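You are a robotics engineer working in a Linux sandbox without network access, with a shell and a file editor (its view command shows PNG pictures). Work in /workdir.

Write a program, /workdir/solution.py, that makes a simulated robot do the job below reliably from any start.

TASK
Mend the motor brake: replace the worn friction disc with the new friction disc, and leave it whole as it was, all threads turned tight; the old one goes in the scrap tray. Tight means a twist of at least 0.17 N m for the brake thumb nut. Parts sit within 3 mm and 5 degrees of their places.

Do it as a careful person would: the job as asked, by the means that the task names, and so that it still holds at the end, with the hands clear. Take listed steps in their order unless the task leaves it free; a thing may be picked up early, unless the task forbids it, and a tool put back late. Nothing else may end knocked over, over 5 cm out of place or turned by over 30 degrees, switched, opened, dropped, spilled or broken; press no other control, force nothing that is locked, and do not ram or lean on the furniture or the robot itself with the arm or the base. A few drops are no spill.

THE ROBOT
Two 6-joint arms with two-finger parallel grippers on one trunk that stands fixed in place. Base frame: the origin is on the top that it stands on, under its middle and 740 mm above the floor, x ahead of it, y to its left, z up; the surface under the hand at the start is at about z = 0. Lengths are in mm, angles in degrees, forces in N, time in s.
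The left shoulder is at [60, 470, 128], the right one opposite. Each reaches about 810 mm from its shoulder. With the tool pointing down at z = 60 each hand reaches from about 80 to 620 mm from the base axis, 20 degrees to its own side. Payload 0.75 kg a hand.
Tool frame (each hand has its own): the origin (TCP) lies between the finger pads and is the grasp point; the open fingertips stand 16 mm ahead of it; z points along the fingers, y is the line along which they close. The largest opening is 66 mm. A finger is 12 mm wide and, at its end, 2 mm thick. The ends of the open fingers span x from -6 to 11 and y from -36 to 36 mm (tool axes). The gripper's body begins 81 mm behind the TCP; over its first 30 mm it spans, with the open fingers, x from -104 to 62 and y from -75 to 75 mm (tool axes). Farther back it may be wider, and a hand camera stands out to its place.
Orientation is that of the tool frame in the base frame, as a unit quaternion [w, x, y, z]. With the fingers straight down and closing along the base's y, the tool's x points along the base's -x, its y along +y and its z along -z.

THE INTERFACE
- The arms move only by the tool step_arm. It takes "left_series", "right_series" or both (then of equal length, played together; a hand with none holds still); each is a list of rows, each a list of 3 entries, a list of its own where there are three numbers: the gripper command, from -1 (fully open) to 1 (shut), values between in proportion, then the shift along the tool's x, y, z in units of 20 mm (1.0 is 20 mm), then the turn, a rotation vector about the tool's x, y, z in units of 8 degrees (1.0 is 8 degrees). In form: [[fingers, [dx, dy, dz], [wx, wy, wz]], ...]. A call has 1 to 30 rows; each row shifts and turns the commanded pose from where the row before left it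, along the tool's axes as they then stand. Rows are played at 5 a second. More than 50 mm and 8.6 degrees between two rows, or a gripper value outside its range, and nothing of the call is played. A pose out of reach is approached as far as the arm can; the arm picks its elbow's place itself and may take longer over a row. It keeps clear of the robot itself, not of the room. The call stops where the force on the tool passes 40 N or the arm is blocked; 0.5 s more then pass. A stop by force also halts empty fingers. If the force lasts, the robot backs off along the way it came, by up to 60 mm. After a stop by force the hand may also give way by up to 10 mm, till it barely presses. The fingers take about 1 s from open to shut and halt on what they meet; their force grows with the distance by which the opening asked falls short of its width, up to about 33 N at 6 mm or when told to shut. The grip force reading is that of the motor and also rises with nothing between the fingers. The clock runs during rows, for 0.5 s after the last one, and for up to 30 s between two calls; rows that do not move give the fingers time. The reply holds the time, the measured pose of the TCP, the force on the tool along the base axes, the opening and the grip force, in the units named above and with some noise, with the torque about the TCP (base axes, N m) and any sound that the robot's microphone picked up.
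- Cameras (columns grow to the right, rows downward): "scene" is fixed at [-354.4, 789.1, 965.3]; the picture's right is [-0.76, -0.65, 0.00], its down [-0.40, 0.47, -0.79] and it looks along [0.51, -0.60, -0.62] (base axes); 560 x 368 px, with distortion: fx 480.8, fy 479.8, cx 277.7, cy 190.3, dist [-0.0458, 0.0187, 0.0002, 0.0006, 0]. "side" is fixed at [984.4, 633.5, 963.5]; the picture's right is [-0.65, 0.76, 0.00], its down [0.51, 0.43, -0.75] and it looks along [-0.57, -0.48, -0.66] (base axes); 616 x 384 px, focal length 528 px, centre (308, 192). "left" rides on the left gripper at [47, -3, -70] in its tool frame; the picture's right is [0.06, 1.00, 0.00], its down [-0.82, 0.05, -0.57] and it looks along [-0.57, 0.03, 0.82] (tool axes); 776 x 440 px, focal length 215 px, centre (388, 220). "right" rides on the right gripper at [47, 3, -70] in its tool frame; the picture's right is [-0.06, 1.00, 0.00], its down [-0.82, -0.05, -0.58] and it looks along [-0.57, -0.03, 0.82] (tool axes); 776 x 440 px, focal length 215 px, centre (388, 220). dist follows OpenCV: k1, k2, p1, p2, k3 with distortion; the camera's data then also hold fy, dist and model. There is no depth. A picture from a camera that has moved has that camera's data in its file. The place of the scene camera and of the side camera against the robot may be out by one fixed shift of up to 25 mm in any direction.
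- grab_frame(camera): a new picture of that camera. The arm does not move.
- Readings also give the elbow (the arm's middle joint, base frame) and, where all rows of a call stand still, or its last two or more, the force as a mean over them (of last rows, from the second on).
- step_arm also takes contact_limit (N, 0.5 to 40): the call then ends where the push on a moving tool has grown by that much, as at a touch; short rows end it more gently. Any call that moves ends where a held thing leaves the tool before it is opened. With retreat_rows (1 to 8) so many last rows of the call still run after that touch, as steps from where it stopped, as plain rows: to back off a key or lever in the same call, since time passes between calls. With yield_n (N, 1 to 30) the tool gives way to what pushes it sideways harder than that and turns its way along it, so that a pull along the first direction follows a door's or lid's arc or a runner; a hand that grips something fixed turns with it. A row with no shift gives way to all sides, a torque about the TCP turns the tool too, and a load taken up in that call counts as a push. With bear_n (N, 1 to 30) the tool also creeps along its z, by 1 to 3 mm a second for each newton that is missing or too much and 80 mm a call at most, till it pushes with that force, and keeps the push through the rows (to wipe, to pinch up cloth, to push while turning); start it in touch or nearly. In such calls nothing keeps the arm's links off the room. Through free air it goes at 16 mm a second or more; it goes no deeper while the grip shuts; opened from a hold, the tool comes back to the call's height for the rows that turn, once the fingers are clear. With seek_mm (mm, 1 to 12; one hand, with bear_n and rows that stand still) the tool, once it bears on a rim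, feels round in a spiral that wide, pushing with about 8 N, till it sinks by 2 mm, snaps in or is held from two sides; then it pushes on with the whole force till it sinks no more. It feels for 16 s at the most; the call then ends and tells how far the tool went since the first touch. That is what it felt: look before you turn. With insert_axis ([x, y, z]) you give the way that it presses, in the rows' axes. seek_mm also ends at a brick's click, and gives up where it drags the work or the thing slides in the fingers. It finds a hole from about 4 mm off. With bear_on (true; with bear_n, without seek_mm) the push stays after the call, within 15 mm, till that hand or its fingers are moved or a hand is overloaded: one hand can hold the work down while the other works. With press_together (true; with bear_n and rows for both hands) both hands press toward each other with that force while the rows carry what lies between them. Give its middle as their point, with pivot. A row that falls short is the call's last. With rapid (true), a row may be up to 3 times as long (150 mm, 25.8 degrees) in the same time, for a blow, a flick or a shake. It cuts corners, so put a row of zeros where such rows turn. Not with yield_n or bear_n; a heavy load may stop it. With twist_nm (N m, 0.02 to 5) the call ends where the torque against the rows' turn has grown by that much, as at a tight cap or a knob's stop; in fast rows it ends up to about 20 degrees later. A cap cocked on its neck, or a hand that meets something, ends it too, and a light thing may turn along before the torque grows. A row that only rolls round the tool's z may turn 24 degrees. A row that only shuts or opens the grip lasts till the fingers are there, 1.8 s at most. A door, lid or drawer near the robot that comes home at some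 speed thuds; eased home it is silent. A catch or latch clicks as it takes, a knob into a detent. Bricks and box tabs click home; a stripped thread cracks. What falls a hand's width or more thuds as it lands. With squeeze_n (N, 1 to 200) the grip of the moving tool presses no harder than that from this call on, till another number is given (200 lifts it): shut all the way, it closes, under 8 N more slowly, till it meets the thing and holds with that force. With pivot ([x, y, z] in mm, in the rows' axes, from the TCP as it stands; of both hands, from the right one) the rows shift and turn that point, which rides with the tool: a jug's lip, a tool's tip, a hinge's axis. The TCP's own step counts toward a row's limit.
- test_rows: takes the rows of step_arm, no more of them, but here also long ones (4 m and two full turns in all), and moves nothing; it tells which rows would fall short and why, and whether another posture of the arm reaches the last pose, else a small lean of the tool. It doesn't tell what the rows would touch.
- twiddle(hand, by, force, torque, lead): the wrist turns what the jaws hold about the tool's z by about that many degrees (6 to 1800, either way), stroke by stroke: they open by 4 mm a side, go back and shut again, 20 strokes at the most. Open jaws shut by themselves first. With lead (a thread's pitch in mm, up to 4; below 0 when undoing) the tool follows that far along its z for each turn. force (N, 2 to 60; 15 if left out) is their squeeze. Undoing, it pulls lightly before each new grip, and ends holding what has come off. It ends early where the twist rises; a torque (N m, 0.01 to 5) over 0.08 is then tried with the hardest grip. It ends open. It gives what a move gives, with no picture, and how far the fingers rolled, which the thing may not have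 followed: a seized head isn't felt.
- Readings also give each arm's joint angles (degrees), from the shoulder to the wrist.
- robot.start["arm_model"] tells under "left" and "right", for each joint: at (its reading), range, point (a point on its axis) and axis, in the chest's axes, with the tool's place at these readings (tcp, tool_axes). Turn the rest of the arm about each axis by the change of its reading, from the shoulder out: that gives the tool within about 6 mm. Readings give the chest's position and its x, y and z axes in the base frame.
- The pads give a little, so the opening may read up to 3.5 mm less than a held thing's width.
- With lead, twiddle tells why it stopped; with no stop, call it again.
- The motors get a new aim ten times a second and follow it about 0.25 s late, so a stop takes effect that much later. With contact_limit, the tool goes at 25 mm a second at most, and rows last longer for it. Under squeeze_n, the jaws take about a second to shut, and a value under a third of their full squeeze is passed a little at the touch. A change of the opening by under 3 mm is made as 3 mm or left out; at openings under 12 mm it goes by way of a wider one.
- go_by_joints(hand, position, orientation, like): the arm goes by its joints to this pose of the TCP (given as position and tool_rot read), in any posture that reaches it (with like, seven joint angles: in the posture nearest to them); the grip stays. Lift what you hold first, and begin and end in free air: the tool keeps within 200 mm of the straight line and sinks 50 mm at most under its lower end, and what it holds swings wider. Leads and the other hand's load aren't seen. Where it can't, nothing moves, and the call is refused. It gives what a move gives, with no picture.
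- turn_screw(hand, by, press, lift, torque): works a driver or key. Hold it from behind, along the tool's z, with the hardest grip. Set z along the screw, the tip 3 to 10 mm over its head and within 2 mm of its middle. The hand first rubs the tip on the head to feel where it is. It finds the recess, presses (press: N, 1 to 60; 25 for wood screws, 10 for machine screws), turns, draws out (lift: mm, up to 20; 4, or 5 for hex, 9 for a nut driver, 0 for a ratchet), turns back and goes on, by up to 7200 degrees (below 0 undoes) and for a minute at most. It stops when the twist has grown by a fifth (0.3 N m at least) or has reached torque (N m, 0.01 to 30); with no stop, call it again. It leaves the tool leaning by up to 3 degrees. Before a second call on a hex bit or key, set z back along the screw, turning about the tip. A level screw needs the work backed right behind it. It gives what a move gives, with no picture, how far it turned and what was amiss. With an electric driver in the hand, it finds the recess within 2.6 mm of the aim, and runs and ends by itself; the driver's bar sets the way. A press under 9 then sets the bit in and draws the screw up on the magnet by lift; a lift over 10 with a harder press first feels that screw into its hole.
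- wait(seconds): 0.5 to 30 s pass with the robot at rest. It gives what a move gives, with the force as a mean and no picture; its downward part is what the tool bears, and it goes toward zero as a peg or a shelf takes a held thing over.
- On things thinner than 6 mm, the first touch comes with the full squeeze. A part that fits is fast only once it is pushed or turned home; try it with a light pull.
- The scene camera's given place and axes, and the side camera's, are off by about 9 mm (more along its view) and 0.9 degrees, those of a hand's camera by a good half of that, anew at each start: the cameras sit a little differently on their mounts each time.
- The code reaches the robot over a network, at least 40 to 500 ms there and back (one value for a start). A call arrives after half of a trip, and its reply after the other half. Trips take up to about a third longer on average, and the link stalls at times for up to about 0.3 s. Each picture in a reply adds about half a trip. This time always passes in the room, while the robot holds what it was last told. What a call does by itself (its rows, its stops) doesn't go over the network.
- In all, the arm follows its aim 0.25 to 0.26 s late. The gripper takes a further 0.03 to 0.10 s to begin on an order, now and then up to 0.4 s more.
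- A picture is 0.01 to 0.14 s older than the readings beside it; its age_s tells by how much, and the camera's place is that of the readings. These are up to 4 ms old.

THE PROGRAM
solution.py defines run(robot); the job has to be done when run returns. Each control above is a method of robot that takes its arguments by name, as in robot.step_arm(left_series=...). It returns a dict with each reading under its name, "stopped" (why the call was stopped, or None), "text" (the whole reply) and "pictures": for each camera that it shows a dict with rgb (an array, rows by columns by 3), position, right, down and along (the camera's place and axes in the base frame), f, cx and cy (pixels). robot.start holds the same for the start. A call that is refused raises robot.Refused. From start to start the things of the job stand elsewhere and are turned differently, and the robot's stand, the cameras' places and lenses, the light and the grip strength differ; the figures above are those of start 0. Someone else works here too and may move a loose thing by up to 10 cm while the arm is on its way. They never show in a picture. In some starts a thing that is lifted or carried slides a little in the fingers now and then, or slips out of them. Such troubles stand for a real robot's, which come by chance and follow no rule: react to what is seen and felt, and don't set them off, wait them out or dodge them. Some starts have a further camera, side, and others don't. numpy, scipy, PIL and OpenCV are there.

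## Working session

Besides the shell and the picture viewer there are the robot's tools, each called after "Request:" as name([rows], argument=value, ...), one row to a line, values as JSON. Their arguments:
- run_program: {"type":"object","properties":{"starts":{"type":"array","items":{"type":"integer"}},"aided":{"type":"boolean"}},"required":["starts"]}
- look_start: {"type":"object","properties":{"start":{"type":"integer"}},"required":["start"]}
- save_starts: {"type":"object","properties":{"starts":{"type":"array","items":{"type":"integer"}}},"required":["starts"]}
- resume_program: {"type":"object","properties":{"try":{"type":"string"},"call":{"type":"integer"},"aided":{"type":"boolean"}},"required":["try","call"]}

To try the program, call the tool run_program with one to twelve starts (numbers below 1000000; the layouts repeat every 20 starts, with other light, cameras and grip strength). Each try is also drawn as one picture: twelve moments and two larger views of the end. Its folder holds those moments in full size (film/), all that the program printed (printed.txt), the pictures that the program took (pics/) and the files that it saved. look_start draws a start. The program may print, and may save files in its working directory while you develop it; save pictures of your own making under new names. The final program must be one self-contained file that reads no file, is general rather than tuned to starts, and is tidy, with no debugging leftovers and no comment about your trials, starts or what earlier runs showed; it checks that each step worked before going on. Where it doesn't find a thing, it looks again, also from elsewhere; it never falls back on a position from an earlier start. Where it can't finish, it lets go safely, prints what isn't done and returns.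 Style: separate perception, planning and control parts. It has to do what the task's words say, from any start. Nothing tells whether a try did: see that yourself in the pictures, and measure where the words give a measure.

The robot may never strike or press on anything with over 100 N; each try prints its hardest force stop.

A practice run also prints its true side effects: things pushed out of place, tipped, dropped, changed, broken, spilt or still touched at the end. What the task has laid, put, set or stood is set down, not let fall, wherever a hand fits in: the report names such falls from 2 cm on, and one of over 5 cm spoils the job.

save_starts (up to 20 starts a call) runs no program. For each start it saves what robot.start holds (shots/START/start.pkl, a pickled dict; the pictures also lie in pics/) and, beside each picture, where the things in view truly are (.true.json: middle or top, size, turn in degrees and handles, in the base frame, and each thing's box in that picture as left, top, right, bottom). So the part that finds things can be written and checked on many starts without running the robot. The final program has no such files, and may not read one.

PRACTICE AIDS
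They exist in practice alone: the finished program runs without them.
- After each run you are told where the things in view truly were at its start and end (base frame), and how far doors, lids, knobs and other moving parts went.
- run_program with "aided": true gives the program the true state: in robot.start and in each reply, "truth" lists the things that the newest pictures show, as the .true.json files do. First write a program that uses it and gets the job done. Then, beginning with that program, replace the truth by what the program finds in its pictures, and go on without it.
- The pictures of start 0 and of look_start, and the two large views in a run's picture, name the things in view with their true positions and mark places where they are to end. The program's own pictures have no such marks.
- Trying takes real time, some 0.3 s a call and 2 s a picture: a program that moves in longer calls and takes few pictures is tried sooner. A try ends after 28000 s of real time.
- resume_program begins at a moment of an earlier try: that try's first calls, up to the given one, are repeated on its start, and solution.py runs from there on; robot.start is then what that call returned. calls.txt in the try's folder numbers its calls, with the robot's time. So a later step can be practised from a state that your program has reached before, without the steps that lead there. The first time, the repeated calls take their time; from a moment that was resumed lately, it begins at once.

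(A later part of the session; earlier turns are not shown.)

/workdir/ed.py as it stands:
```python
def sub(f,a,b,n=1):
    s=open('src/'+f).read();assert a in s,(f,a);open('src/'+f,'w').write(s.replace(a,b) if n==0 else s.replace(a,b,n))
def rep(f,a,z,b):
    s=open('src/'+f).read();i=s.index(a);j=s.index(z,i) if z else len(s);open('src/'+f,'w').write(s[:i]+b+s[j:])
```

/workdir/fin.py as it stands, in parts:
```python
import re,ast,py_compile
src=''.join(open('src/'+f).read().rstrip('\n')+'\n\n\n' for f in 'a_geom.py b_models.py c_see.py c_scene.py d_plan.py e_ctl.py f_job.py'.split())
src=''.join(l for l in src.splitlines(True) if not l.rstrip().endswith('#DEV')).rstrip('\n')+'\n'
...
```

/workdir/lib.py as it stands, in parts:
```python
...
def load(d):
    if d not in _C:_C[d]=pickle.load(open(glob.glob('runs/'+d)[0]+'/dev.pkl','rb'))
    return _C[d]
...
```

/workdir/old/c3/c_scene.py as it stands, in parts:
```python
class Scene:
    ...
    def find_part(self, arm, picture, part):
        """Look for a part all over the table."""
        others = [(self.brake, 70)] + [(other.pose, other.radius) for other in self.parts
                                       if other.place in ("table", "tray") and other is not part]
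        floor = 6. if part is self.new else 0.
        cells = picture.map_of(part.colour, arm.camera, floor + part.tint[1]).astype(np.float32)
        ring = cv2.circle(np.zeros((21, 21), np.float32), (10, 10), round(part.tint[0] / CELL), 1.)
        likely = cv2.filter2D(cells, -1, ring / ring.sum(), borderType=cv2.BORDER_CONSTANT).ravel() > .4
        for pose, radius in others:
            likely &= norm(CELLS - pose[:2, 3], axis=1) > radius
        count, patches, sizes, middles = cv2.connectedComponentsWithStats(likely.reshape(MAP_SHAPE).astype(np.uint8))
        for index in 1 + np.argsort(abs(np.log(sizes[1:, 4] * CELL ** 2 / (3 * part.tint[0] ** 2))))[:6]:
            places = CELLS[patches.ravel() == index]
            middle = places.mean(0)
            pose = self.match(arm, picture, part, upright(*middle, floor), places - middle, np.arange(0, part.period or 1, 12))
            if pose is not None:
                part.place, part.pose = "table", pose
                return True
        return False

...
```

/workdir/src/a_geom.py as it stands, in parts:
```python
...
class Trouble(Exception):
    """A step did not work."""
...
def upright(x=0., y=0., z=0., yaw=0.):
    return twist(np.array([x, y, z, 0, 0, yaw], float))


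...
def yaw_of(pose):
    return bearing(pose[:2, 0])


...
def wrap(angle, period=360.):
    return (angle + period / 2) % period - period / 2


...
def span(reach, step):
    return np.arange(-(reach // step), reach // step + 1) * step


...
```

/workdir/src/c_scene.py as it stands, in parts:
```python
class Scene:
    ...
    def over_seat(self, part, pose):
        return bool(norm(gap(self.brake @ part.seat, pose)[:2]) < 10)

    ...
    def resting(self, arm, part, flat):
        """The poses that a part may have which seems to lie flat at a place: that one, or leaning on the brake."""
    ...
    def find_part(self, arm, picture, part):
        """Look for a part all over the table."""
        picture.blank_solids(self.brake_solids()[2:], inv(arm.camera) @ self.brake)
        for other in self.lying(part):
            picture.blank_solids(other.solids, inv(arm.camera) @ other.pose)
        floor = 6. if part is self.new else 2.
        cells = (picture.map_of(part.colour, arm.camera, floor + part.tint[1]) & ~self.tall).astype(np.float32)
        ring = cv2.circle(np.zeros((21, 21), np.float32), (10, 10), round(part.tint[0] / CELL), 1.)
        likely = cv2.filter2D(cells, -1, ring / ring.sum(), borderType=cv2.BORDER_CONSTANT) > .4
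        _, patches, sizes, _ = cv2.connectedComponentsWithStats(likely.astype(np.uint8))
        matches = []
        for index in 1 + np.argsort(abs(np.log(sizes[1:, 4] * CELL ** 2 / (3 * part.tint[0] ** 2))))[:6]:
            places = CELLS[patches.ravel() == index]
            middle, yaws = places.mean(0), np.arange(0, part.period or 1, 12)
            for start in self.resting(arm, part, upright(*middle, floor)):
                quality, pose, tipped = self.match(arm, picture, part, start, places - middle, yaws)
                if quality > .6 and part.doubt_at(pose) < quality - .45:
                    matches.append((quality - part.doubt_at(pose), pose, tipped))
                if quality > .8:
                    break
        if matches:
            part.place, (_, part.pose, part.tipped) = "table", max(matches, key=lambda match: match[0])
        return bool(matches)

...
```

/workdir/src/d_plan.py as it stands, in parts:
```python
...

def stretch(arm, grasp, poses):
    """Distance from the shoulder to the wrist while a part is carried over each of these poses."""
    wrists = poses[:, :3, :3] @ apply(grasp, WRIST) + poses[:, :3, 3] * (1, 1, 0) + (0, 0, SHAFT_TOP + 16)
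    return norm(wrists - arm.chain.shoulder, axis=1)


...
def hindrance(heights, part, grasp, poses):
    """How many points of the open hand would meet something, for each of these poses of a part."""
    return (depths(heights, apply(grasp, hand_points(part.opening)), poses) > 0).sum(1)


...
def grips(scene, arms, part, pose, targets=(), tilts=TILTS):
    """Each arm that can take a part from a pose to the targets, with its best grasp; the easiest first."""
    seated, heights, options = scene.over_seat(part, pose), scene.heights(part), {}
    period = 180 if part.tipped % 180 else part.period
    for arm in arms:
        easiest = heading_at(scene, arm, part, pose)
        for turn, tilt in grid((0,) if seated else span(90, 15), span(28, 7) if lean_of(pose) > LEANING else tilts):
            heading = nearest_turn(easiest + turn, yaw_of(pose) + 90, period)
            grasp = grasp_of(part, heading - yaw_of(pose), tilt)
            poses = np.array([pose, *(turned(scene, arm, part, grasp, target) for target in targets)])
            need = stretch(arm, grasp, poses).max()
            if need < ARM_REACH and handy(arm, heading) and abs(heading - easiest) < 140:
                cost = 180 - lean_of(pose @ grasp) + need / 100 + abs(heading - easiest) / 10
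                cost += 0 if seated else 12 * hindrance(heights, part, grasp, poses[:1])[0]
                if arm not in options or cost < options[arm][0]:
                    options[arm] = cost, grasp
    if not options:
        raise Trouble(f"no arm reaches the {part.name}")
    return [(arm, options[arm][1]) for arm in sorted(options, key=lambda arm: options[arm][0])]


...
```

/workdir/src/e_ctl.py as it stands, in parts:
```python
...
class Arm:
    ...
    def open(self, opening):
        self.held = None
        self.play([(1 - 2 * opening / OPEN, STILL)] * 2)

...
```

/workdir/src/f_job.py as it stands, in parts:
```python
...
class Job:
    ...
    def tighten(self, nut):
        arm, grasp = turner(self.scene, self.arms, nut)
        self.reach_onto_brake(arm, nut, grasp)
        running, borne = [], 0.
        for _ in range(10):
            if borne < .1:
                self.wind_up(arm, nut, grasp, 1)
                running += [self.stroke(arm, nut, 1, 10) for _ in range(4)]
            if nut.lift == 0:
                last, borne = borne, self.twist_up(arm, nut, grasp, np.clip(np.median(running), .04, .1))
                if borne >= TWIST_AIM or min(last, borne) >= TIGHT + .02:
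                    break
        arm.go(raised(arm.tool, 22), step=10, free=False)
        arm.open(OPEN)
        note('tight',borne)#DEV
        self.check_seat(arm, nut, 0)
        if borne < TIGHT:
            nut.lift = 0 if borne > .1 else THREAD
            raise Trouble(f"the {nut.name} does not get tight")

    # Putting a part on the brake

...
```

View /workdir/runs/032_start207/film.png

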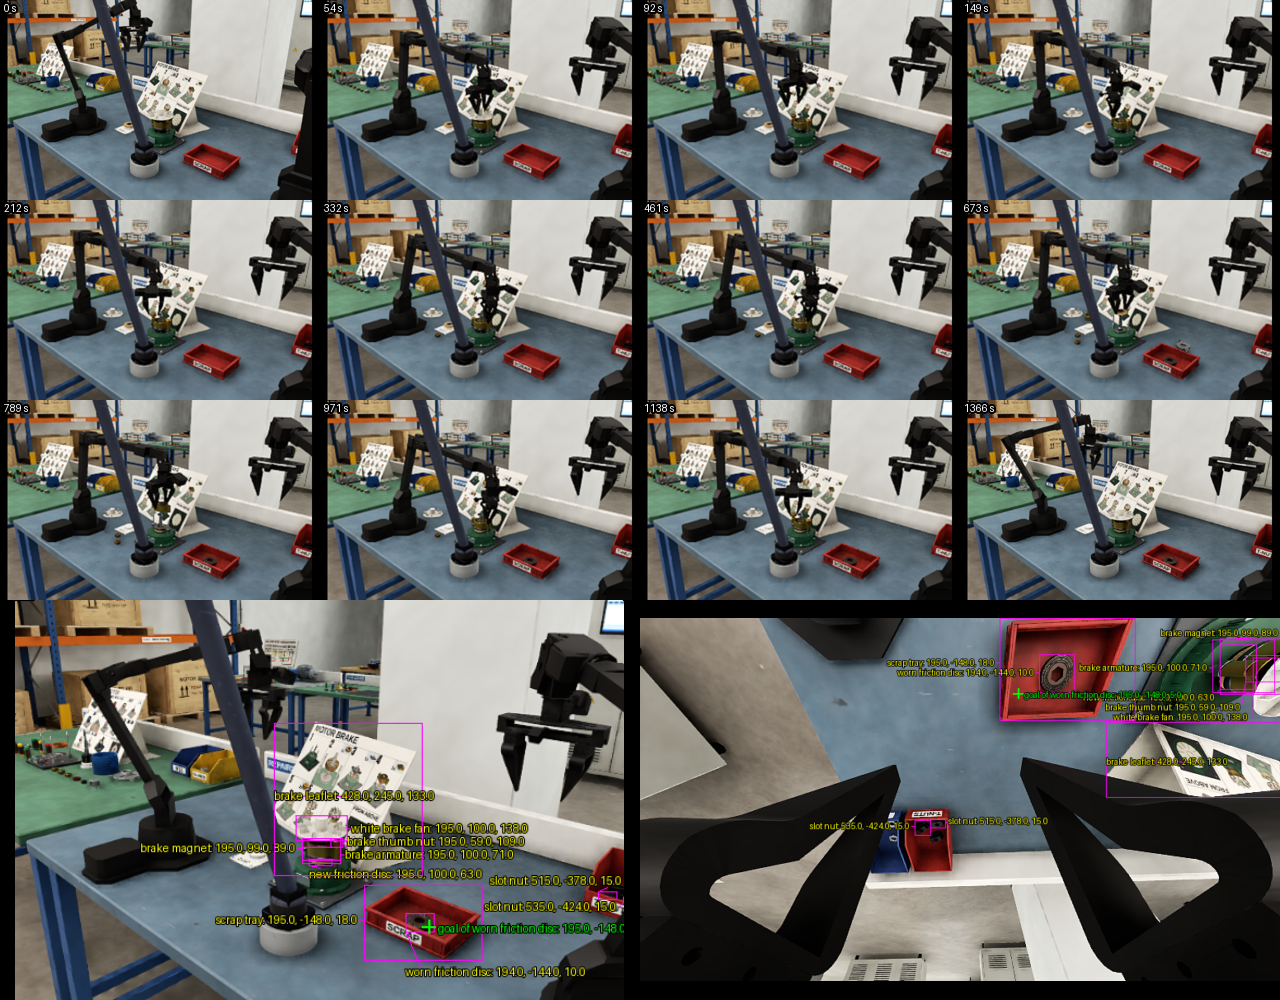

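View /workdir/runs/032_start201/film.png

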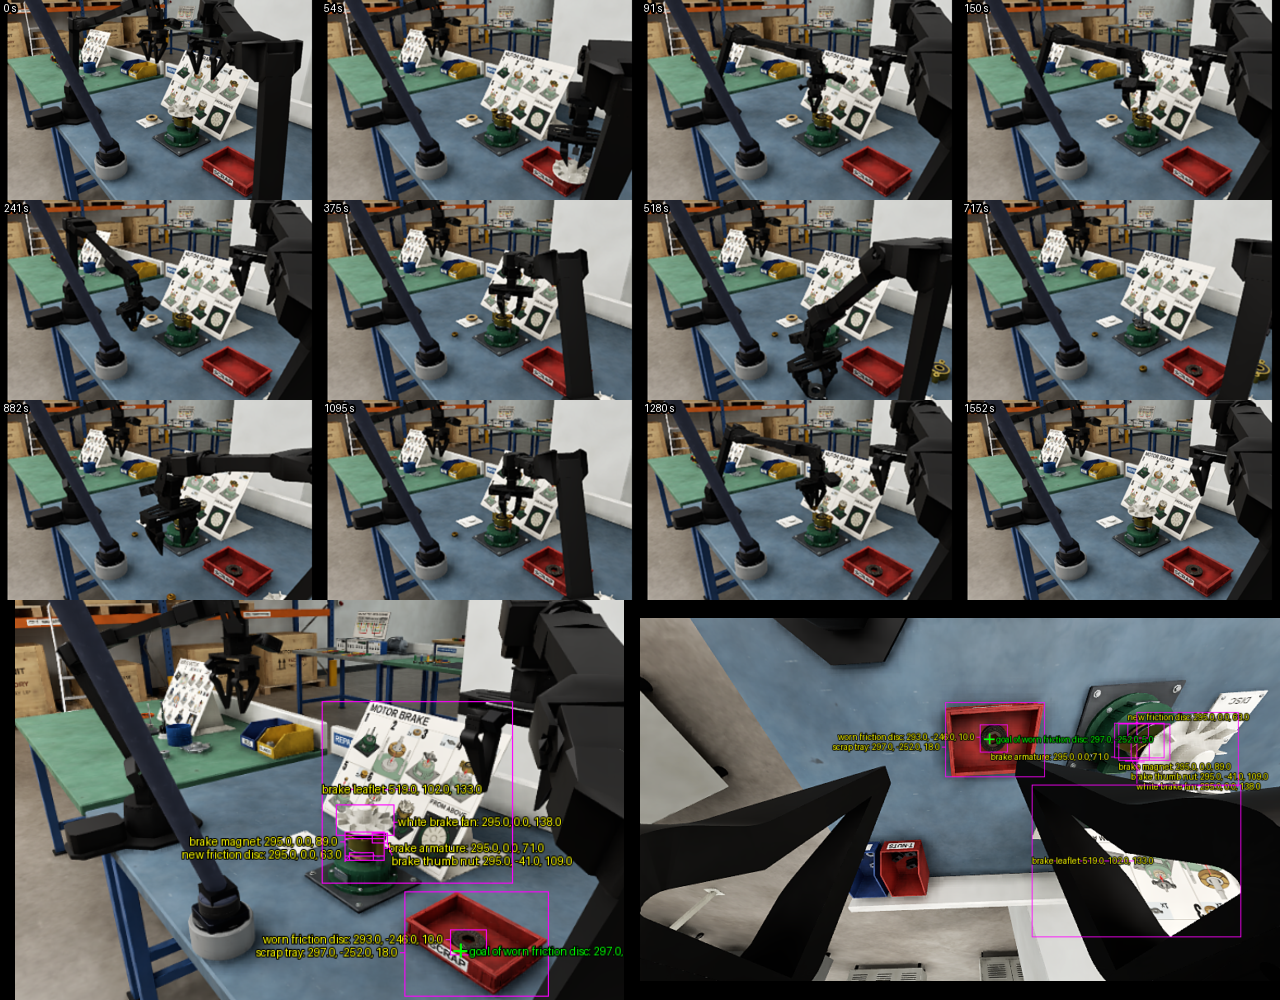

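```bash
cd /workdir && ls -la --time-style=full-iso runs/032_start200/ runs/032_start211/ solution.py | head -30; head -c 1500 runs/032_start201/calls.txt; echo; grep -n -i "stop" runs/032_start201/calls.txt | head; ls runs/032_start201/pics | wc -l; ls runs/032_start201/pics | tail -5
```

```text
-rw-r--r-- 1 agent agent 83440 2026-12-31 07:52:06.903601997 +0000 solution.py

runs/032_start200/:
total 1716
drwxr-xr-x   4 agent agent    4096 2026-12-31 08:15:15.714206009 +0000 .
drwxr-xr-x 114 agent agent    4096 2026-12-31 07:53:24.810143339 +0000 ..
-rw-r--r--   1 agent agent   13964 1970-01-01 00:00:00.000000000 +0000 calls.txt
drwxr-xr-x   2 agent agent    4096 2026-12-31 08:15:15.638206005 +0000 film
-rw-r--r--   1 agent agent 1635361 1970-01-01 00:00:00.000000000 +0000 film.png
drwxr-xr-x   2 agent agent    4096 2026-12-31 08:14:37.770475473 +0000 pics
-rw-r--r--   1 agent agent       0 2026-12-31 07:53:06.322142456 +0000 printed.txt
-rw-r--r--   1 agent agent   83440 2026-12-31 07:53:06.001188249 +0000 solution.py

runs/032_start211/:
total 1744
drwxr-xr-x   4 agent agent    4096 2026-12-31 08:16:26.458209391 +0000 .
drwxr-xr-x 114 agent agent    4096 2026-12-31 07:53:24.810143339 +0000 ..
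-rw-r--r--   1 agent agent   14247 1970-01-01 00:00:00.000000000 +0000 calls.txt
drwxr-xr-x   2 agent agent    4096 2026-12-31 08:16:26.398209388 +0000 film
-rw-r--r--   1 agent agent 1663698 1970-01-01 00:00:00.000000000 +0000 film.png
drwxr-xr-x   2 agent agent    4096 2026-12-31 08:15:53.005554391 +0000 pics
-rw-r--r--   1 agent agent       0 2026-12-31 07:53:22.702143239 +0000 printed.txt
-rw-r--r--   1 agent agent   83440 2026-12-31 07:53:22.314307758 +0000 solution.py
1 0.8 s go_by_joints
2 4.8 s step_arm
3 5.6 s go_by_joints
4 9.5 s step_arm
5 9.5 s grab_frame
6 15.0 s step_arm
7 15.0 s grab_frame
8 20.2 s step_arm
9 24.0 s step_arm
10 24.1 s grab_frame
11 29.1 s step_arm
12 29.2 s grab_frame
13 29.9 s grab_frame
14 30.2 s grab_frame
15 31.6 s go_by_joints
16 36.2 s step_arm
17 36.3 s grab_frame
18 37.8 s step_arm
19 37.9 s grab_frame
20 39.4 s step_arm
21 41.4 s step_arm
22 42.6 s step_arm
23 45.0 s step_arm
24 46.7 s step_arm
25 46.8 s grab_frame
26 53.5 s step_arm
27 56.9 s step_arm
28 58.7 s step_arm
29 60.1 s step_arm
30 61.4 s step_arm
31 62.4 s step_arm
32 63.6 s step_arm
33 65.8 s step_arm
34 67.1 s step_arm
35 67.2 s grab_frame
36 71.4 s step_arm
37 71.5 s grab_frame
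38 72.8 s go_by_joints
39 77.4 s step_arm
40 77.4 s grab_frame
41 79.2 s step_arm
42 79.2 s grab_frame
43 80.8 s step_arm
44 83.8 s step_arm
45 86.3 s step_arm
46 88.7 s step_arm
47 91.2 s step_arm
48 93.6 s step_arm
49 96.0 s step_arm
50 98.3 s step_arm
51 100.7 s step_arm
52 103.1 s step_arm
53 104.4 s step_arm
54 106.8 s step_arm
55 109.2 s step_arm
56 111.7 s step_arm
57 114.1 s step_arm
58 116.5 s step_arm
59 118.8 s step_arm
60 121.2 s step_arm
61 123.7 s step_arm
62 125.0 s step_arm
63 127.4 s step_arm
64 129.8 s step_arm
65 132.2 s step_arm
66 134.6 s step_arm
67 136.9 s step_arm
68 139.3 s step_arm
69 141.7 s step_arm
70 144.1 s step_arm
71 145.4 s step_arm
72 147.8 s step_arm
73 150.2 s step_arm
74 152.7 s step_arm
75 155.1 s step_arm
76 157.6 s step_arm
77
194
844_right.png
846_right.json
846_right.png
864_right.json
864_right.png
```

```bash
cd /workdir && awk '$2>830 && $2<1010' runs/032_start201/calls.txt | tr '\n' ';' ; echo; ls runs/032_start201/pics/*.png | tr '\n' ' ' | sed 's#runs/032_start201/pics/##g'; echo; cat runs/032_start201/pics/844_right.json; cat mont.py
```

```text
440 831.8 s step_arm;441 833.5 s step_arm;442 835.1 s step_arm;443 836.5 s step_arm;444 837.9 s step_arm;445 838.9 s step_arm;446 840.0 s step_arm;447 843.0 s step_arm;448 844.1 s step_arm;449 845.1 s step_arm;450 846.0 s step_arm;451 846.8 s go_by_joints;452 848.0 s step_arm;453 853.0 s step_arm;454 854.1 s step_arm;455 854.9 s go_by_joints;456 861.5 s step_arm;457 862.2 s step_arm;458 862.3 s grab_frame;459 863.8 s go_by_joints;460 868.5 s step_arm;461 868.6 s grab_frame;462 871.6 s step_arm;463 871.7 s grab_frame;464 873.6 s step_arm;465 874.6 s step_arm;466 875.4 s go_by_joints;467 876.3 s step_arm;468 880.7 s step_arm;469 881.6 s step_arm;470 882.4 s go_by_joints;471 887.0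 s step_arm;472 887.1 s grab_frame;473 888.5 s go_by_joints;474 893.5 s step_arm;475 893.8 s grab_frame;476 896.6 s step_arm;477 896.6 s grab_frame;478 899.3 s step_arm;479 901.1 s step_arm;480 902.5 s step_arm;481 903.6 s step_arm;482 905.6 s step_arm;483 912.2 s step_arm;484 914.0 s step_arm;485 915.3 s step_arm;486 916.7 s step_arm;487 918.1 s step_arm;488 919.0 s step_arm;489 920.2 s step_arm;490 923.2 s step_arm;491 924.5 s step_arm;492 925.9 s step_arm;493 926.9 s step_arm;494 928.0 s step_arm;495 932.8 s step_arm;496 934.2 s step_arm;497 935.8 s step_arm;498 936.8 s step_arm;499 937.9 s step_arm;500 942.5 s step_arm;501 943.9 s step_arm;502 945.2 s step_arm;503 946.6 s step_arm;504 948.0 s step_arm;505 949.4 s step_arm;506 950.3 s step_arm;507 951.5 s step_arm;508 956.3 s step_arm;509 957.7 s step_arm;510 959.1 s step_arm;511 960.6 s step_arm;512 961.7 s step_arm;513 962.9 s step_arm;514 965.0 s step_arm;515 966.4 s step_arm;516 970.4 s step_arm;517 970.4 s grab_frame;518 978.2 s step_arm;519 980.2 s step_arm;520 981.0 s go_by_joints;521 987.2 s step_arm;522 987.2 s grab_frame;523 991.9 s step_arm;524 992.0 s grab_frame;525 994.0 s step_arm;526 995.7 s step_arm;527 997.1 s step_arm;528 998.5 s step_arm;529 1000.5 s step_arm;530 1007.2 s step_arm;531 1008.1 s step_arm;532 1008.2 s grab_frame;
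000_left.png 000_right.png 000_scene.png 000_side.png 006_left.png 009_left.png 013_right.png 016_right.png 017_left.png 018_right.png 022_right.png 024_right.png 032_right.png 045_right.png 048_left.png 052_left.png 054_left.png 145_left.png 155_left.png 158_right.png 161_right.png 163_right.png 245_right.png 255_right.png 258_right.png 261_right.png 263_right.png 269_right.png 281_right.png 283_right.png 285_right.png 289_right.png 291_right.png 298_right.png 309_right.png 312_right.png 314_right.png 320_right.png 323_right.png 332_right.png 336_left.png 338_left.png 346_left.png 348_left.png 353_left.png 365_left.png 369_right.png 371_right.png 387_right.png 390_right.png 392_right.png 400_right.png 402_right.png 407_right.png 418_right.png 422_right.png 424_right.png 432_right.png 434_right.png 442_right.png 460_right.png 463_right.png 465_right.png 480_right.png 481_right.png 484_right.png 486_right.png 511_right.png 514_right.png 516_right.png 526_right.png 529_right.png 531_right.png 572_right.png 578_left.png 580_left.png 588_left.png 590_left.png 601_left.png 614_left.png 618_right.png 620_right.png 702_right.png 706_left.png 708_left.png 715_left.png 717_left.png 733_left.png 736_left.png 738_left.png 827_left.png 830_right.png 834_right.png 836_right.png 844_right.png 846_right.png 864_right.png 
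{"position": [294.4, -49.5, 244.5], "right": [-0.9976, -0.0599, -0.0362], "down": [-0.0686, 0.7339, 0.6758], "along": [-0.0139, 0.6766, -0.7362], "f": 214.7, "cx": 388.0, "cy": 220.0, "age_s": 0.038}import cv2,numpy as np,pickle,sys
# usage: mont.py run idx,idx,.. [k] [x,y,w,h (flipped coords)] [cols]
import glob
d=sorted(glob.glob(f'runs/{int(sys.argv[1]):03d}_*'))[0];L=pickle.load(open(d+'/log.pkl','rb'))
if len(sys.argv)<3: print([(i,l[0]) for i,l in enumerate(L)]);sys.exit()
k=float(sys.argv[3]) if len(sys.argv)>3 else 1;x,y,w,h=eval(sys.argv[4]) if len(sys.argv)>4 else (0,0,776,440);cols=int(sys.argv[5]) if len(sys.argv)>5 else 2
o=[]
for i in eval(sys.argv[2]+','):
    im=L[i][3]['rgb'][::-1,::-1,::-1][y:y+h,x:x+w];im=cv2.resize((255*(im/255.)**.75).astype(np.uint8),None,fx=k,fy=k,interpolation=cv2.INTER_CUBIC)
    cv2.putText(im,f'{i} {L[i][0]}',(4,16),0,.55,(0,255,255),1);o.append(im)
while len(o)%cols:o.append(o[0]*0)
cv2.imwrite('v/a.png',np.vstack([np.hstack(o[i:i+cols]) for i in range(0,len(o),cols)]))
```

```bash
cd /workdir && cat > pc.py <<'EOF'
# usage: pc.py RUN_startS call,call,.. [cols] -> v/a.png with the program's pictures of those grab_frame calls
import sys,glob,json,cv2,numpy as np
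d='runs/'+sys.argv[1]
calls=[l.split() for l in open(d+'/calls.txt') if 'grab_frame' in l]
pics=[p for p in sorted(glob.glob(d+'/pics/*.png'),key=lambda p:int(p.split('/')[-1].split('_')[0])) if not p.split('/')[-1].startswith('000')]
m={int(c[0]):(c[1],p) for c,p in zip(calls,pics)}
if len(sys.argv)<3:
    for k,(t,p) in m.items():print(k,t,p.split('/')[-1],json.load(open(p[:-3]+'json'))['position'])
    sys.exit()
cols=int(sys.argv[3]) if len(sys.argv)>3 else 2;o=[]
for k in eval(sys.argv[2]+','):
    t,p=m[k];j=json.load(open(p[:-3]+'json'));print(k,t,p,j['position'],j['along'])
    im=(255*(cv2.imread(p)[::-1,::-1]/255.)**.75).astype(np.uint8).copy();cv2.putText(im,f'{k} {t}s',(4,16),0,.55,(0,255,255),1);o.append(im)
while len(o)%cols:o.append(o[0]*0)
cv2.imwrite('v/a.png',np.vstack([np.hstack(o[i:i+cols]) for i in range(0,len(o),cols)]))
EOF
python3 pc.py 032_start201 458,461,463,472,475,477
```

```text
458 862.3 runs/032_start201/pics/511_right.png [76.8, -254.3, 357.5] [0.5996, 0.045, -0.7991]
461 868.6 runs/032_start201/pics/514_right.png [69.1, -257.2, 194.3] [-0.0015, 0.5927, -0.8053]
463 871.7 runs/032_start201/pics/516_right.png [69.3, -253.1, 106.3] [-0.0054, 0.5955, -0.8033]
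472 887.1 runs/032_start201/pics/526_right.png [201.6, -163.9, 366.1] [0.5959, 0.0408, -0.802]
475 893.8 runs/032_start201/pics/529_right.png [68.6, -252.4, 160.7] [-0.0028, 0.5946, -0.804]
477 896.6 runs/032_start201/pics/531_right.png [68.2, -252.9, 106.6] [-0.0105, 0.594, -0.8044]
```

View /workdir/v/a.png

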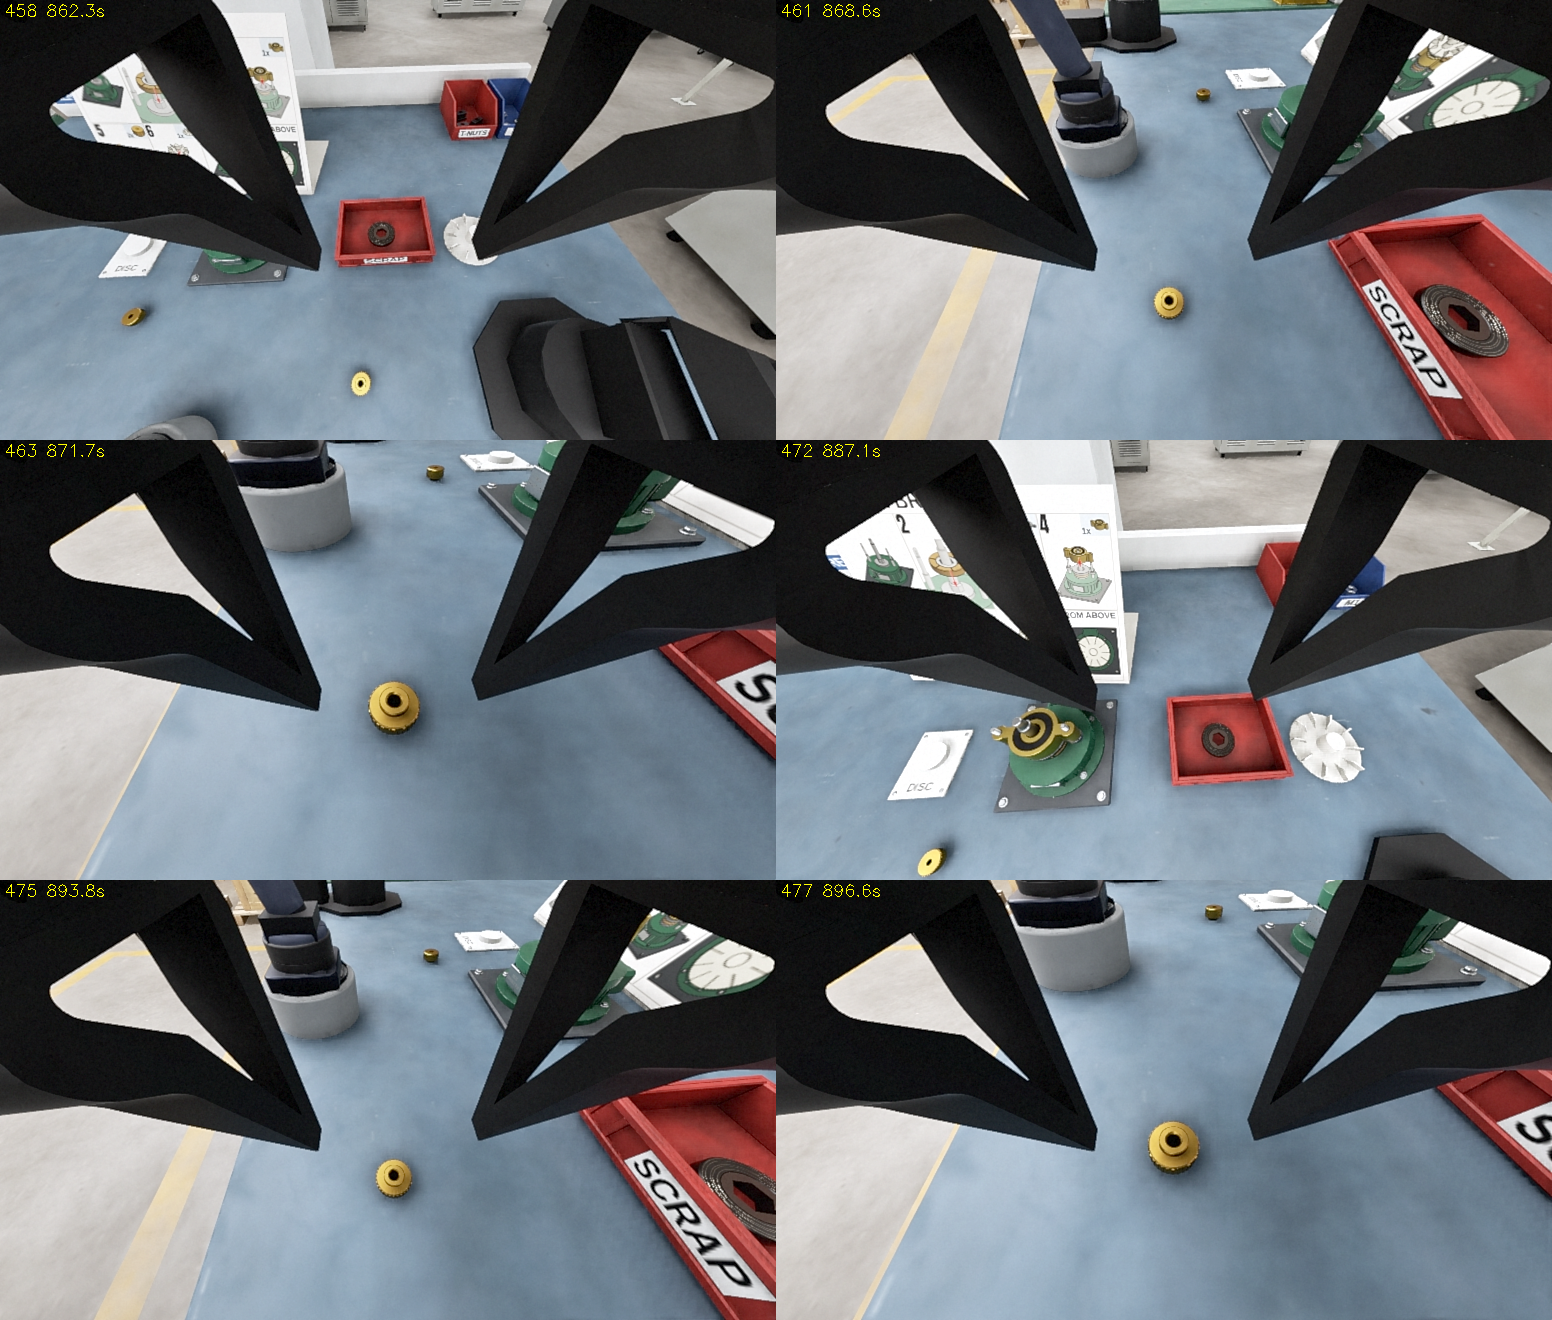

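```bash
cd /workdir && awk '$2>740 && $2<866' runs/032_start201/calls.txt | tr '\n' ';' ; echo; python3 pc.py 032_start201 | awk '$2>700 && $2<870'
```

```text
385 740.2 s step_arm;386 741.7 s step_arm;387 743.1 s step_arm;388 744.5 s step_arm;389 746.6 s step_arm;390 748.2 s step_arm;391 749.5 s step_arm;392 749.6 s grab_frame;393 751.3 s step_arm;394 752.7 s step_arm;395 754.8 s step_arm;396 756.2 s step_arm;397 757.6 s step_arm;398 760.2 s step_arm;399 761.7 s step_arm;400 766.3 s step_arm;401 768.0 s step_arm;402 769.6 s step_arm;403 771.2 s step_arm;404 772.8 s step_arm;405 773.9 s step_arm;406 775.1 s step_arm;407 777.0 s step_arm;408 778.0 s step_arm;409 778.0 s grab_frame;410 779.0 s go_by_joints;411 782.8 s step_arm;412 782.9 s grab_frame;413 785.4 s step_arm;414 785.5 s grab_frame;415 787.3 s step_arm;416 788.9 s step_arm;417 790.2 s step_arm;418 791.4 s step_arm;419 793.4 s step_arm;420 794.4 s step_arm;421 795.4 s step_arm;422 796.1 s go_by_joints;423 797.3 s step_arm;424 801.5 s step_arm;425 803.2 s step_arm;426 804.0 s go_by_joints;427 808.0 s step_arm;428 808.0 s grab_frame;429 808.7 s grab_frame;430 810.1 s go_by_joints;431 815.7 s step_arm;432 815.7 s grab_frame;433 818.6 s step_arm;434 818.7 s grab_frame;435 821.7 s step_arm;436 823.5 s step_arm;437 824.6 s step_arm;438 826.0 s step_arm;439 828.0 s step_arm;440 831.8 s step_arm;441 833.5 s step_arm;442 835.1 s step_arm;443 836.5 s step_arm;444 837.9 s step_arm;445 838.9 s step_arm;446 840.0 s step_arm;447 843.0 s step_arm;448 844.1 s step_arm;449 845.1 s step_arm;450 846.0 s step_arm;451 846.8 s go_by_joints;452 848.0 s step_arm;453 853.0 s step_arm;454 854.1 s step_arm;455 854.9 s go_by_joints;456 861.5 s step_arm;457 862.2 s step_arm;458 862.3 s grab_frame;459 863.8 s go_by_joints;
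369 709.3 418_right.png [295.1, -48.5, 166.8]
372 716.7 422_right.png [388.3, -387.1, 163.4]
374 718.9 424_right.png [387.7, -387.0, 115.0]
382 736.5 432_right.png [292.9, -50.6, 247.0]
384 738.2 434_right.png [293.4, -49.8, 237.6]
392 749.6 442_right.png [292.9, -50.5, 210.3]
409 778.0 460_right.png [294.6, -49.5, 193.5]
412 782.9 463_right.png [159.6, -182.8, 160.1]
414 785.5 465_right.png [160.5, -181.2, 104.7]
428 808.0 480_right.png [180.7, -316.4, 368.1]
429 808.7 481_right.png [180.8, -316.4, 368.2]
432 815.7 484_right.png [225.9, -199.3, 177.2]
434 818.7 486_right.png [227.0, -195.7, 107.4]
458 862.3 511_right.png [76.8, -254.3, 357.5]
461 868.6 514_right.png [69.1, -257.2, 194.3]
```

```bash
cd /workdir && python3 pc.py 032_start201 414,428,432,434
```

```text
414 785.5 runs/032_start201/pics/465_right.png [160.5, -181.2, 104.7] [0.1695, 0.5723, -0.8023]
428 808.0 runs/032_start201/pics/480_right.png [180.7, -316.4, 368.1] [0.6, 0.0364, -0.7992]
432 815.7 runs/032_start201/pics/484_right.png [225.9, -199.3, 177.2] [-0.2056, 0.5367, -0.8183]
434 818.7 runs/032_start201/pics/486_right.png [227.0, -195.7, 107.4] [-0.2103, 0.5359, -0.8176]
```

View /workdir/v/a.png

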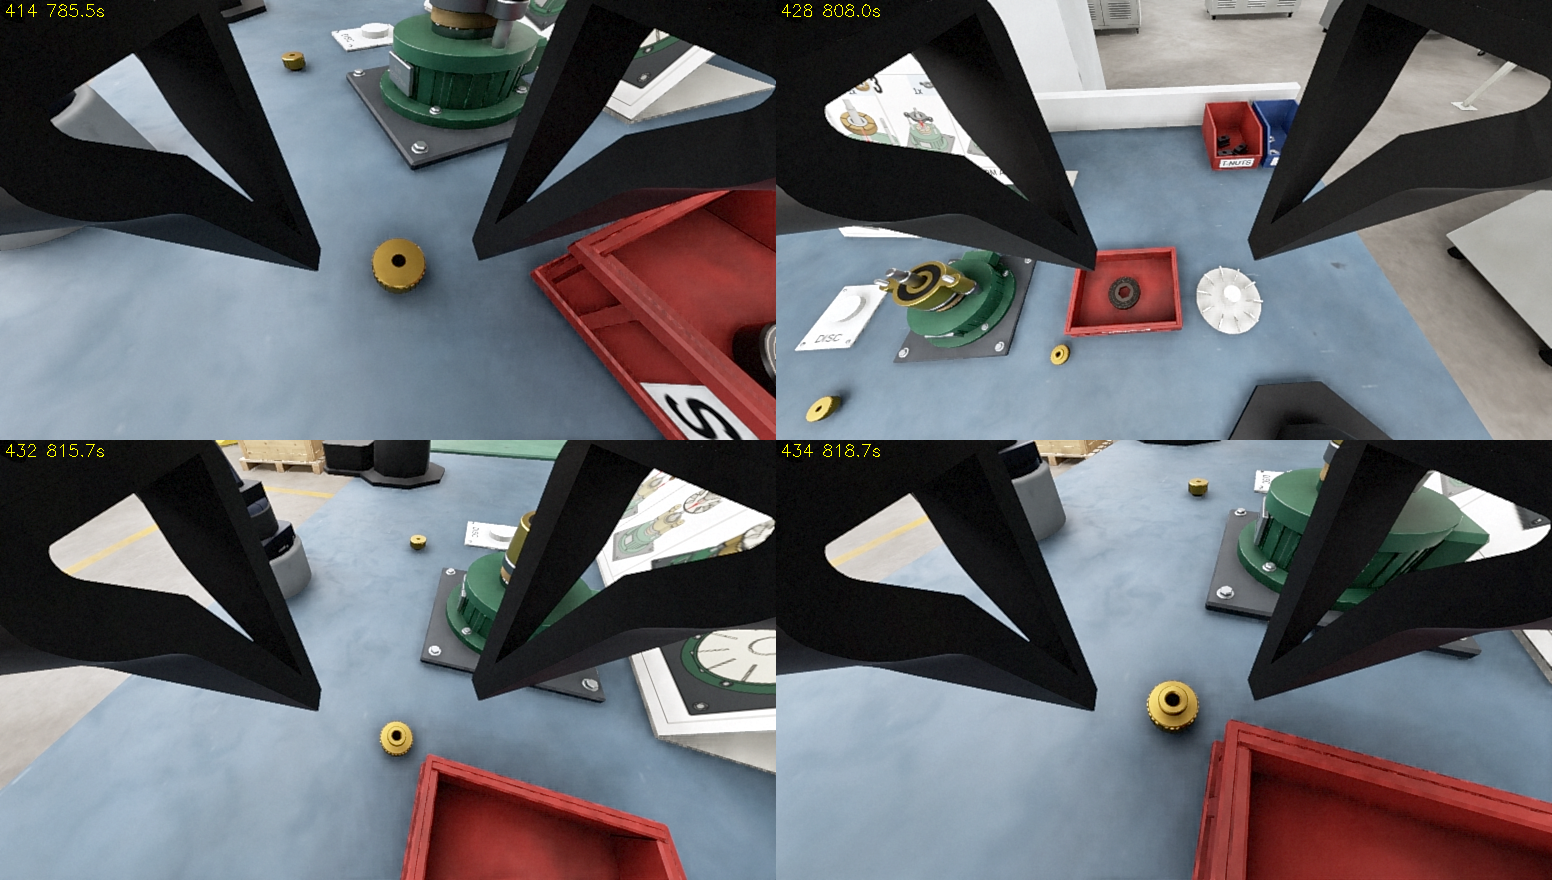

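```bash
cd /workdir && cp solution.py old/final_032.py && cat > solution.py <<'EOF'
def run(robot):
    print(robot.start["text"])
    for c in ("right", "scene", "side", "left"):
        try:
            robot.grab_frame(camera=c)
        except Exception as e:
            print(e)
EOF
```

```text
(no output)
```

Request:
resume_program(try="032_start201", call=448)

```text
start 201: the program ran to its end; ended at 844 s after 4 calls; force stops 1, the hardest at 42 N; side effects: none; picture: runs/033_start201/film.png
truly, at the start (base frame, mm): new friction disc middle [300.0, 201.0, 17.0], turned -71.0 degrees; brake armature middle [295.0, 0.0, 71.0], turned -90.0 degrees; brake magnet middle [295.0, 0.0, 89.0], turned -90.0 degrees; brake thumb nut middle [295.0, 41.0, 109.0], turned -90.0 degrees; brake thumb nut middle [295.0, -41.0, 109.0], turned -90.0 degrees; white brake fan middle [295.0, 0.0, 138.0], turned -90.0 degrees; worn friction disc middle [295.0, 0.0, 63.0], turned -90.0 degrees; scrap top [295.0, -250.0, 5.0], turned -90.0 degrees; scrap tray middle [295.0, -250.0, 18.0], turned -90.0 degrees; brake leaflet middle [519.0, 102.0, 133.0], turned -95.0 degrees
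truly, at the end (base frame, mm): new friction disc middle [295.0, 0.0, 63.0], turned -90.0 degrees; brake armature middle [295.0, 0.0, 71.0], turned -91.0 degrees; brake magnet middle [295.0, 0.0, 89.0], turned -90.0 degrees; brake thumb nut middle [170.0, 133.0, 7.0], turned -106.0 degrees; brake thumb nut middle [71.0, -211.0, 7.0], turned -62.0 degrees; white brake fan middle [277.0, -416.0, 16.0], turned -174.0 degrees; worn friction disc middle [293.0, -246.0, 10.0], turned -135.0 degrees; scrap top [297.0, -252.0, 5.0], turned -90.0 degrees; scrap tray middle [297.0, -252.0, 18.0], turned -90.0 degrees; brake leaflet middle [519.0, 102.0, 133.0], turned -95.0 degrees
time_s: 844.1
left_position: [229.4, 332.2, 302.2]
left_tool_rot: [0.016, -0.073, 0.997, 0.035]
left_ft_force: [-0.2, 0.5, 0.3]
left_ft_torque: [-0.02, 0.0, 0.0]
left_width: 65.9
left_finger_force: 0.0
left_joint angles: [42.9, -23.8, 0.0, 99.4, -4.2, 106.1, 50.1]
left_elbow: [10.9, 514.9, 426.9]
right_position: [76.9, -217.7, 13.3]
right_tool_rot: [-0.123, 0.905, -0.195, -0.358]
right_ft_force: [0.1, 0.0, 2.0]
right_ft_torque: [-0.05, -0.22, -0.09]
right_width: 32.9
right_finger_force: 0.8
right_joint angles: [52.8, 5.3, 0.0, 147.0, 60.2, 53.4, -151.6]
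right_elbow: [112.9, -400.8, 421.0]
right joints allow a turn about the tool's z of: [320.0, -20.0]
chest position: [0.1, -0.1, 128.1]
chest axes: [[1.0, 0.0, 0.0], [0.0, 1.0, -0.0001], [0.0, 0.0001, 1.0]]
stops so far: 1, the hardest at 42 N
stopped in row 3 (right hand): the force on the tool passed its limit at 42 N (the readings are from after the stop); the commanded pose is now the measured one
```

```bash
cd /workdir && python3 fin.py && cmp solution.py old/final_032.py && echo restored; ls runs/033_start201/pics | tail -9; python3 - <<'EOF'
import cv2,glob,numpy as np
ps=sorted(glob.glob('runs/033_start201/pics/*.png'),key=lambda p:int(p.split('/')[-1].split('_')[0]))[-4:]
print(ps)
o=[cv2.resize((255*(cv2.imread(p)/255.)**.7).astype(np.uint8),(776,480)) for p in ps]
while len(o)<4:o.append(o[0]*0)
cv2.imwrite('v/a.png',np.vstack([np.hstack(o[:2]),np.hstack(o[2:])]))
EOF
```

```text
1749 lines; longest 120 ; over 120: 0
restored
503_right.json
503_right.png
504_scene.json
504_scene.png
505_side.json
505_side.png
506_left.json
506_left.png
['runs/033_start201/pics/503_right.png', 'runs/033_start201/pics/504_scene.png', 'runs/033_start201/pics/505_side.png', 'runs/033_start201/pics/506_left.png']
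```

View /workdir/v/a.png

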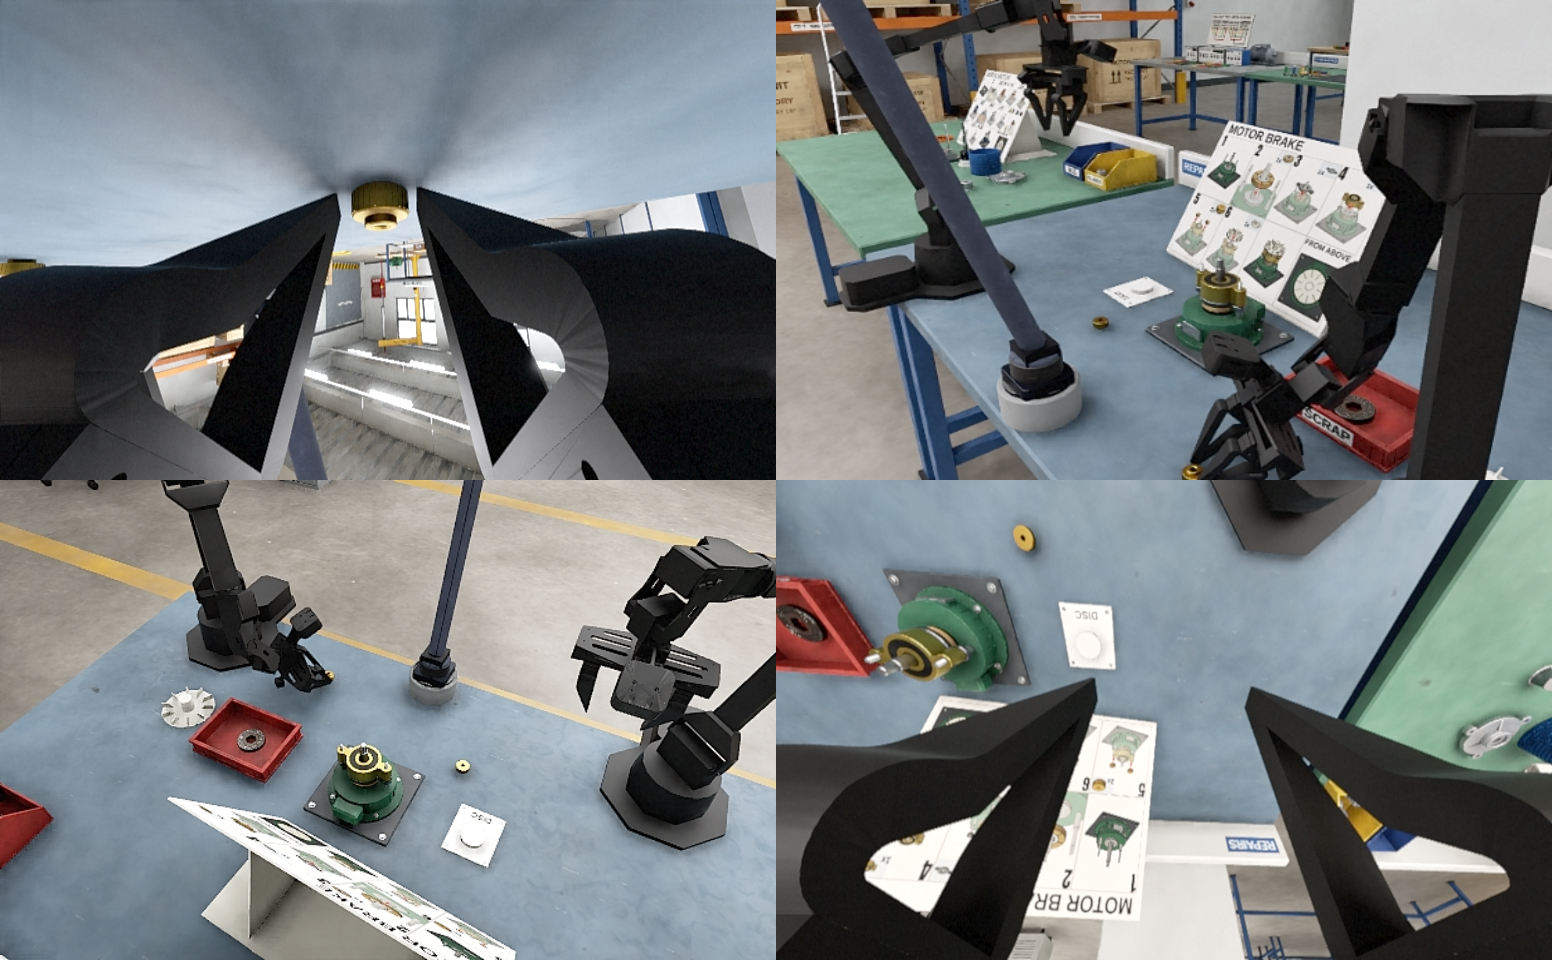

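```bash
cd /workdir && cat > /tmp/ch.py <<'EOF'
from ed import *
sub('d_plan.py','''def stretch(arm, grasp, poses):''','''def other_way_round(scene, part, pose):
    """Whether a pose has a part over its seat, but turned to another of the angles at which it fits."""
    return scene.over_seat(part, pose) and 0 < part.period / 2 < abs(wrap(yaw_of(pose) - yaw_of(scene.brake)))


def stretch(arm, grasp, poses):''')
sub('d_plan.py','''                cost += 0 if seated else 12 * hindrance(heights, part, grasp, poses[:1])[0]
''','''                cost += 0 if seated else 12 * hindrance(heights, part, grasp, poses[:1])[0]
                cost += 11 * other_way_round(scene, part, poses[-1])
''')
sub('c_scene.py','''        matches = []
''','''        matches, last_yaw = [], yaw_of(self.brake if part.pose is None else part.pose)
''')
sub('c_scene.py','''            middle, yaws = places.mean(0), np.arange(0, part.period or 1, 12)
            for start in self.resting(arm, part, upright(*middle, floor)):
''','''            middle = places.mean(0)
            for start in self.resting(arm, part, upright(*middle, floor)):
                yaws = last_yaw - yaw_of(start) + span(part.period / 2, 12)
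''')
sub('f_job.py','''            raise Trouble(f"the {nut.name} does not get tight")
''','''            raise Trouble(f"the {nut.name} does not get tight")
        print(f"The {nut.name} is tight at {borne:.2f} N m.")
''')
EOF
PYTHONPATH=/workdir python3 /tmp/ch.py && python3 fin.py && diff old/final_032.py solution.py; cat t_find.py | head -40
```

```text
1757 lines; longest 120 ; over 120: 0
751c751
<         matches = []
---
>         matches, last_yaw = [], yaw_of(self.brake if part.pose is None else part.pose)
754c754
<             middle, yaws = places.mean(0), np.arange(0, part.period or 1, 12)
---
>             middle = places.mean(0)
755a756
>                 yaws = last_yaw - yaw_of(start) + span(part.period / 2, 12)
878a880,884
> def other_way_round(scene, part, pose):
>     """Whether a pose has a part over its seat, but turned to another of the angles at which it fits."""
>     return scene.over_seat(part, pose) and 0 < part.period / 2 < abs(wrap(yaw_of(pose) - yaw_of(scene.brake)))
> 
> 
945a952
>                 cost += 11 * other_way_round(scene, part, poses[-1])
1526a1534
>         print(f"The {nut.name} is tight at {borne:.2f} N m.")
import pickle,time,sys,glob,json
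exec(''.join(open(f'src/{f}.py').read() for f in('a_geom','b_models','c_see')))
np.set_printoptions(precision=2,suppress=True,linewidth=200)
def camT(p): return frame(p['position'],Rotation.from_matrix(np.array([p['right'],p['down'],p['along']]).T).as_matrix())
def toolT(r,h): q=r[h+'_tool_rot'];return frame(r[h+'_position'],Rotation.from_quat([*q[1:],q[0]]).as_matrix())
o=[]
for s in range(20):
    S=pickle.load(open(f'shots/{s}/start.pkl','rb'))
    for h in(['left'] if s%2 and s!=7 or s==18 else ['right']):
        p=S['pictures'][h];N=inv(toolT(S,h))@camT(p);P=Picture(p);m,q=find_mount(P,N);P.blank_fingers(m,66)
        im=np.zeros((440,776,3),np.uint8)
        for c,col in(('grey',(128,128,128)),('dark',(50,50,50)),('white',(255,255,255)),('table',(200,80,0)),('green',(0,200,0)),('red',(0,0,255)),('yellow',(0,220,255))): im[P.coloured(c)]=col
        im[P.blind>0]=(60,0,60);o.append(cv2.resize(im[::-1,::-1],None,fx=.5,fy=.5,interpolation=cv2.INTER_AREA))
        t=P.image[P.coloured('table')&(P.blind==0)];print(s,h,np.median(t,0),np.percentile(t[:,2]/t[:,0],[5,50,95]),np.percentile(t[:,1]/t[:,0],[5,50,95]))
cv2.imwrite('v/a.png',np.vstack([np.hstack(o[i:i+4]) for i in range(0,20,4)]))
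```

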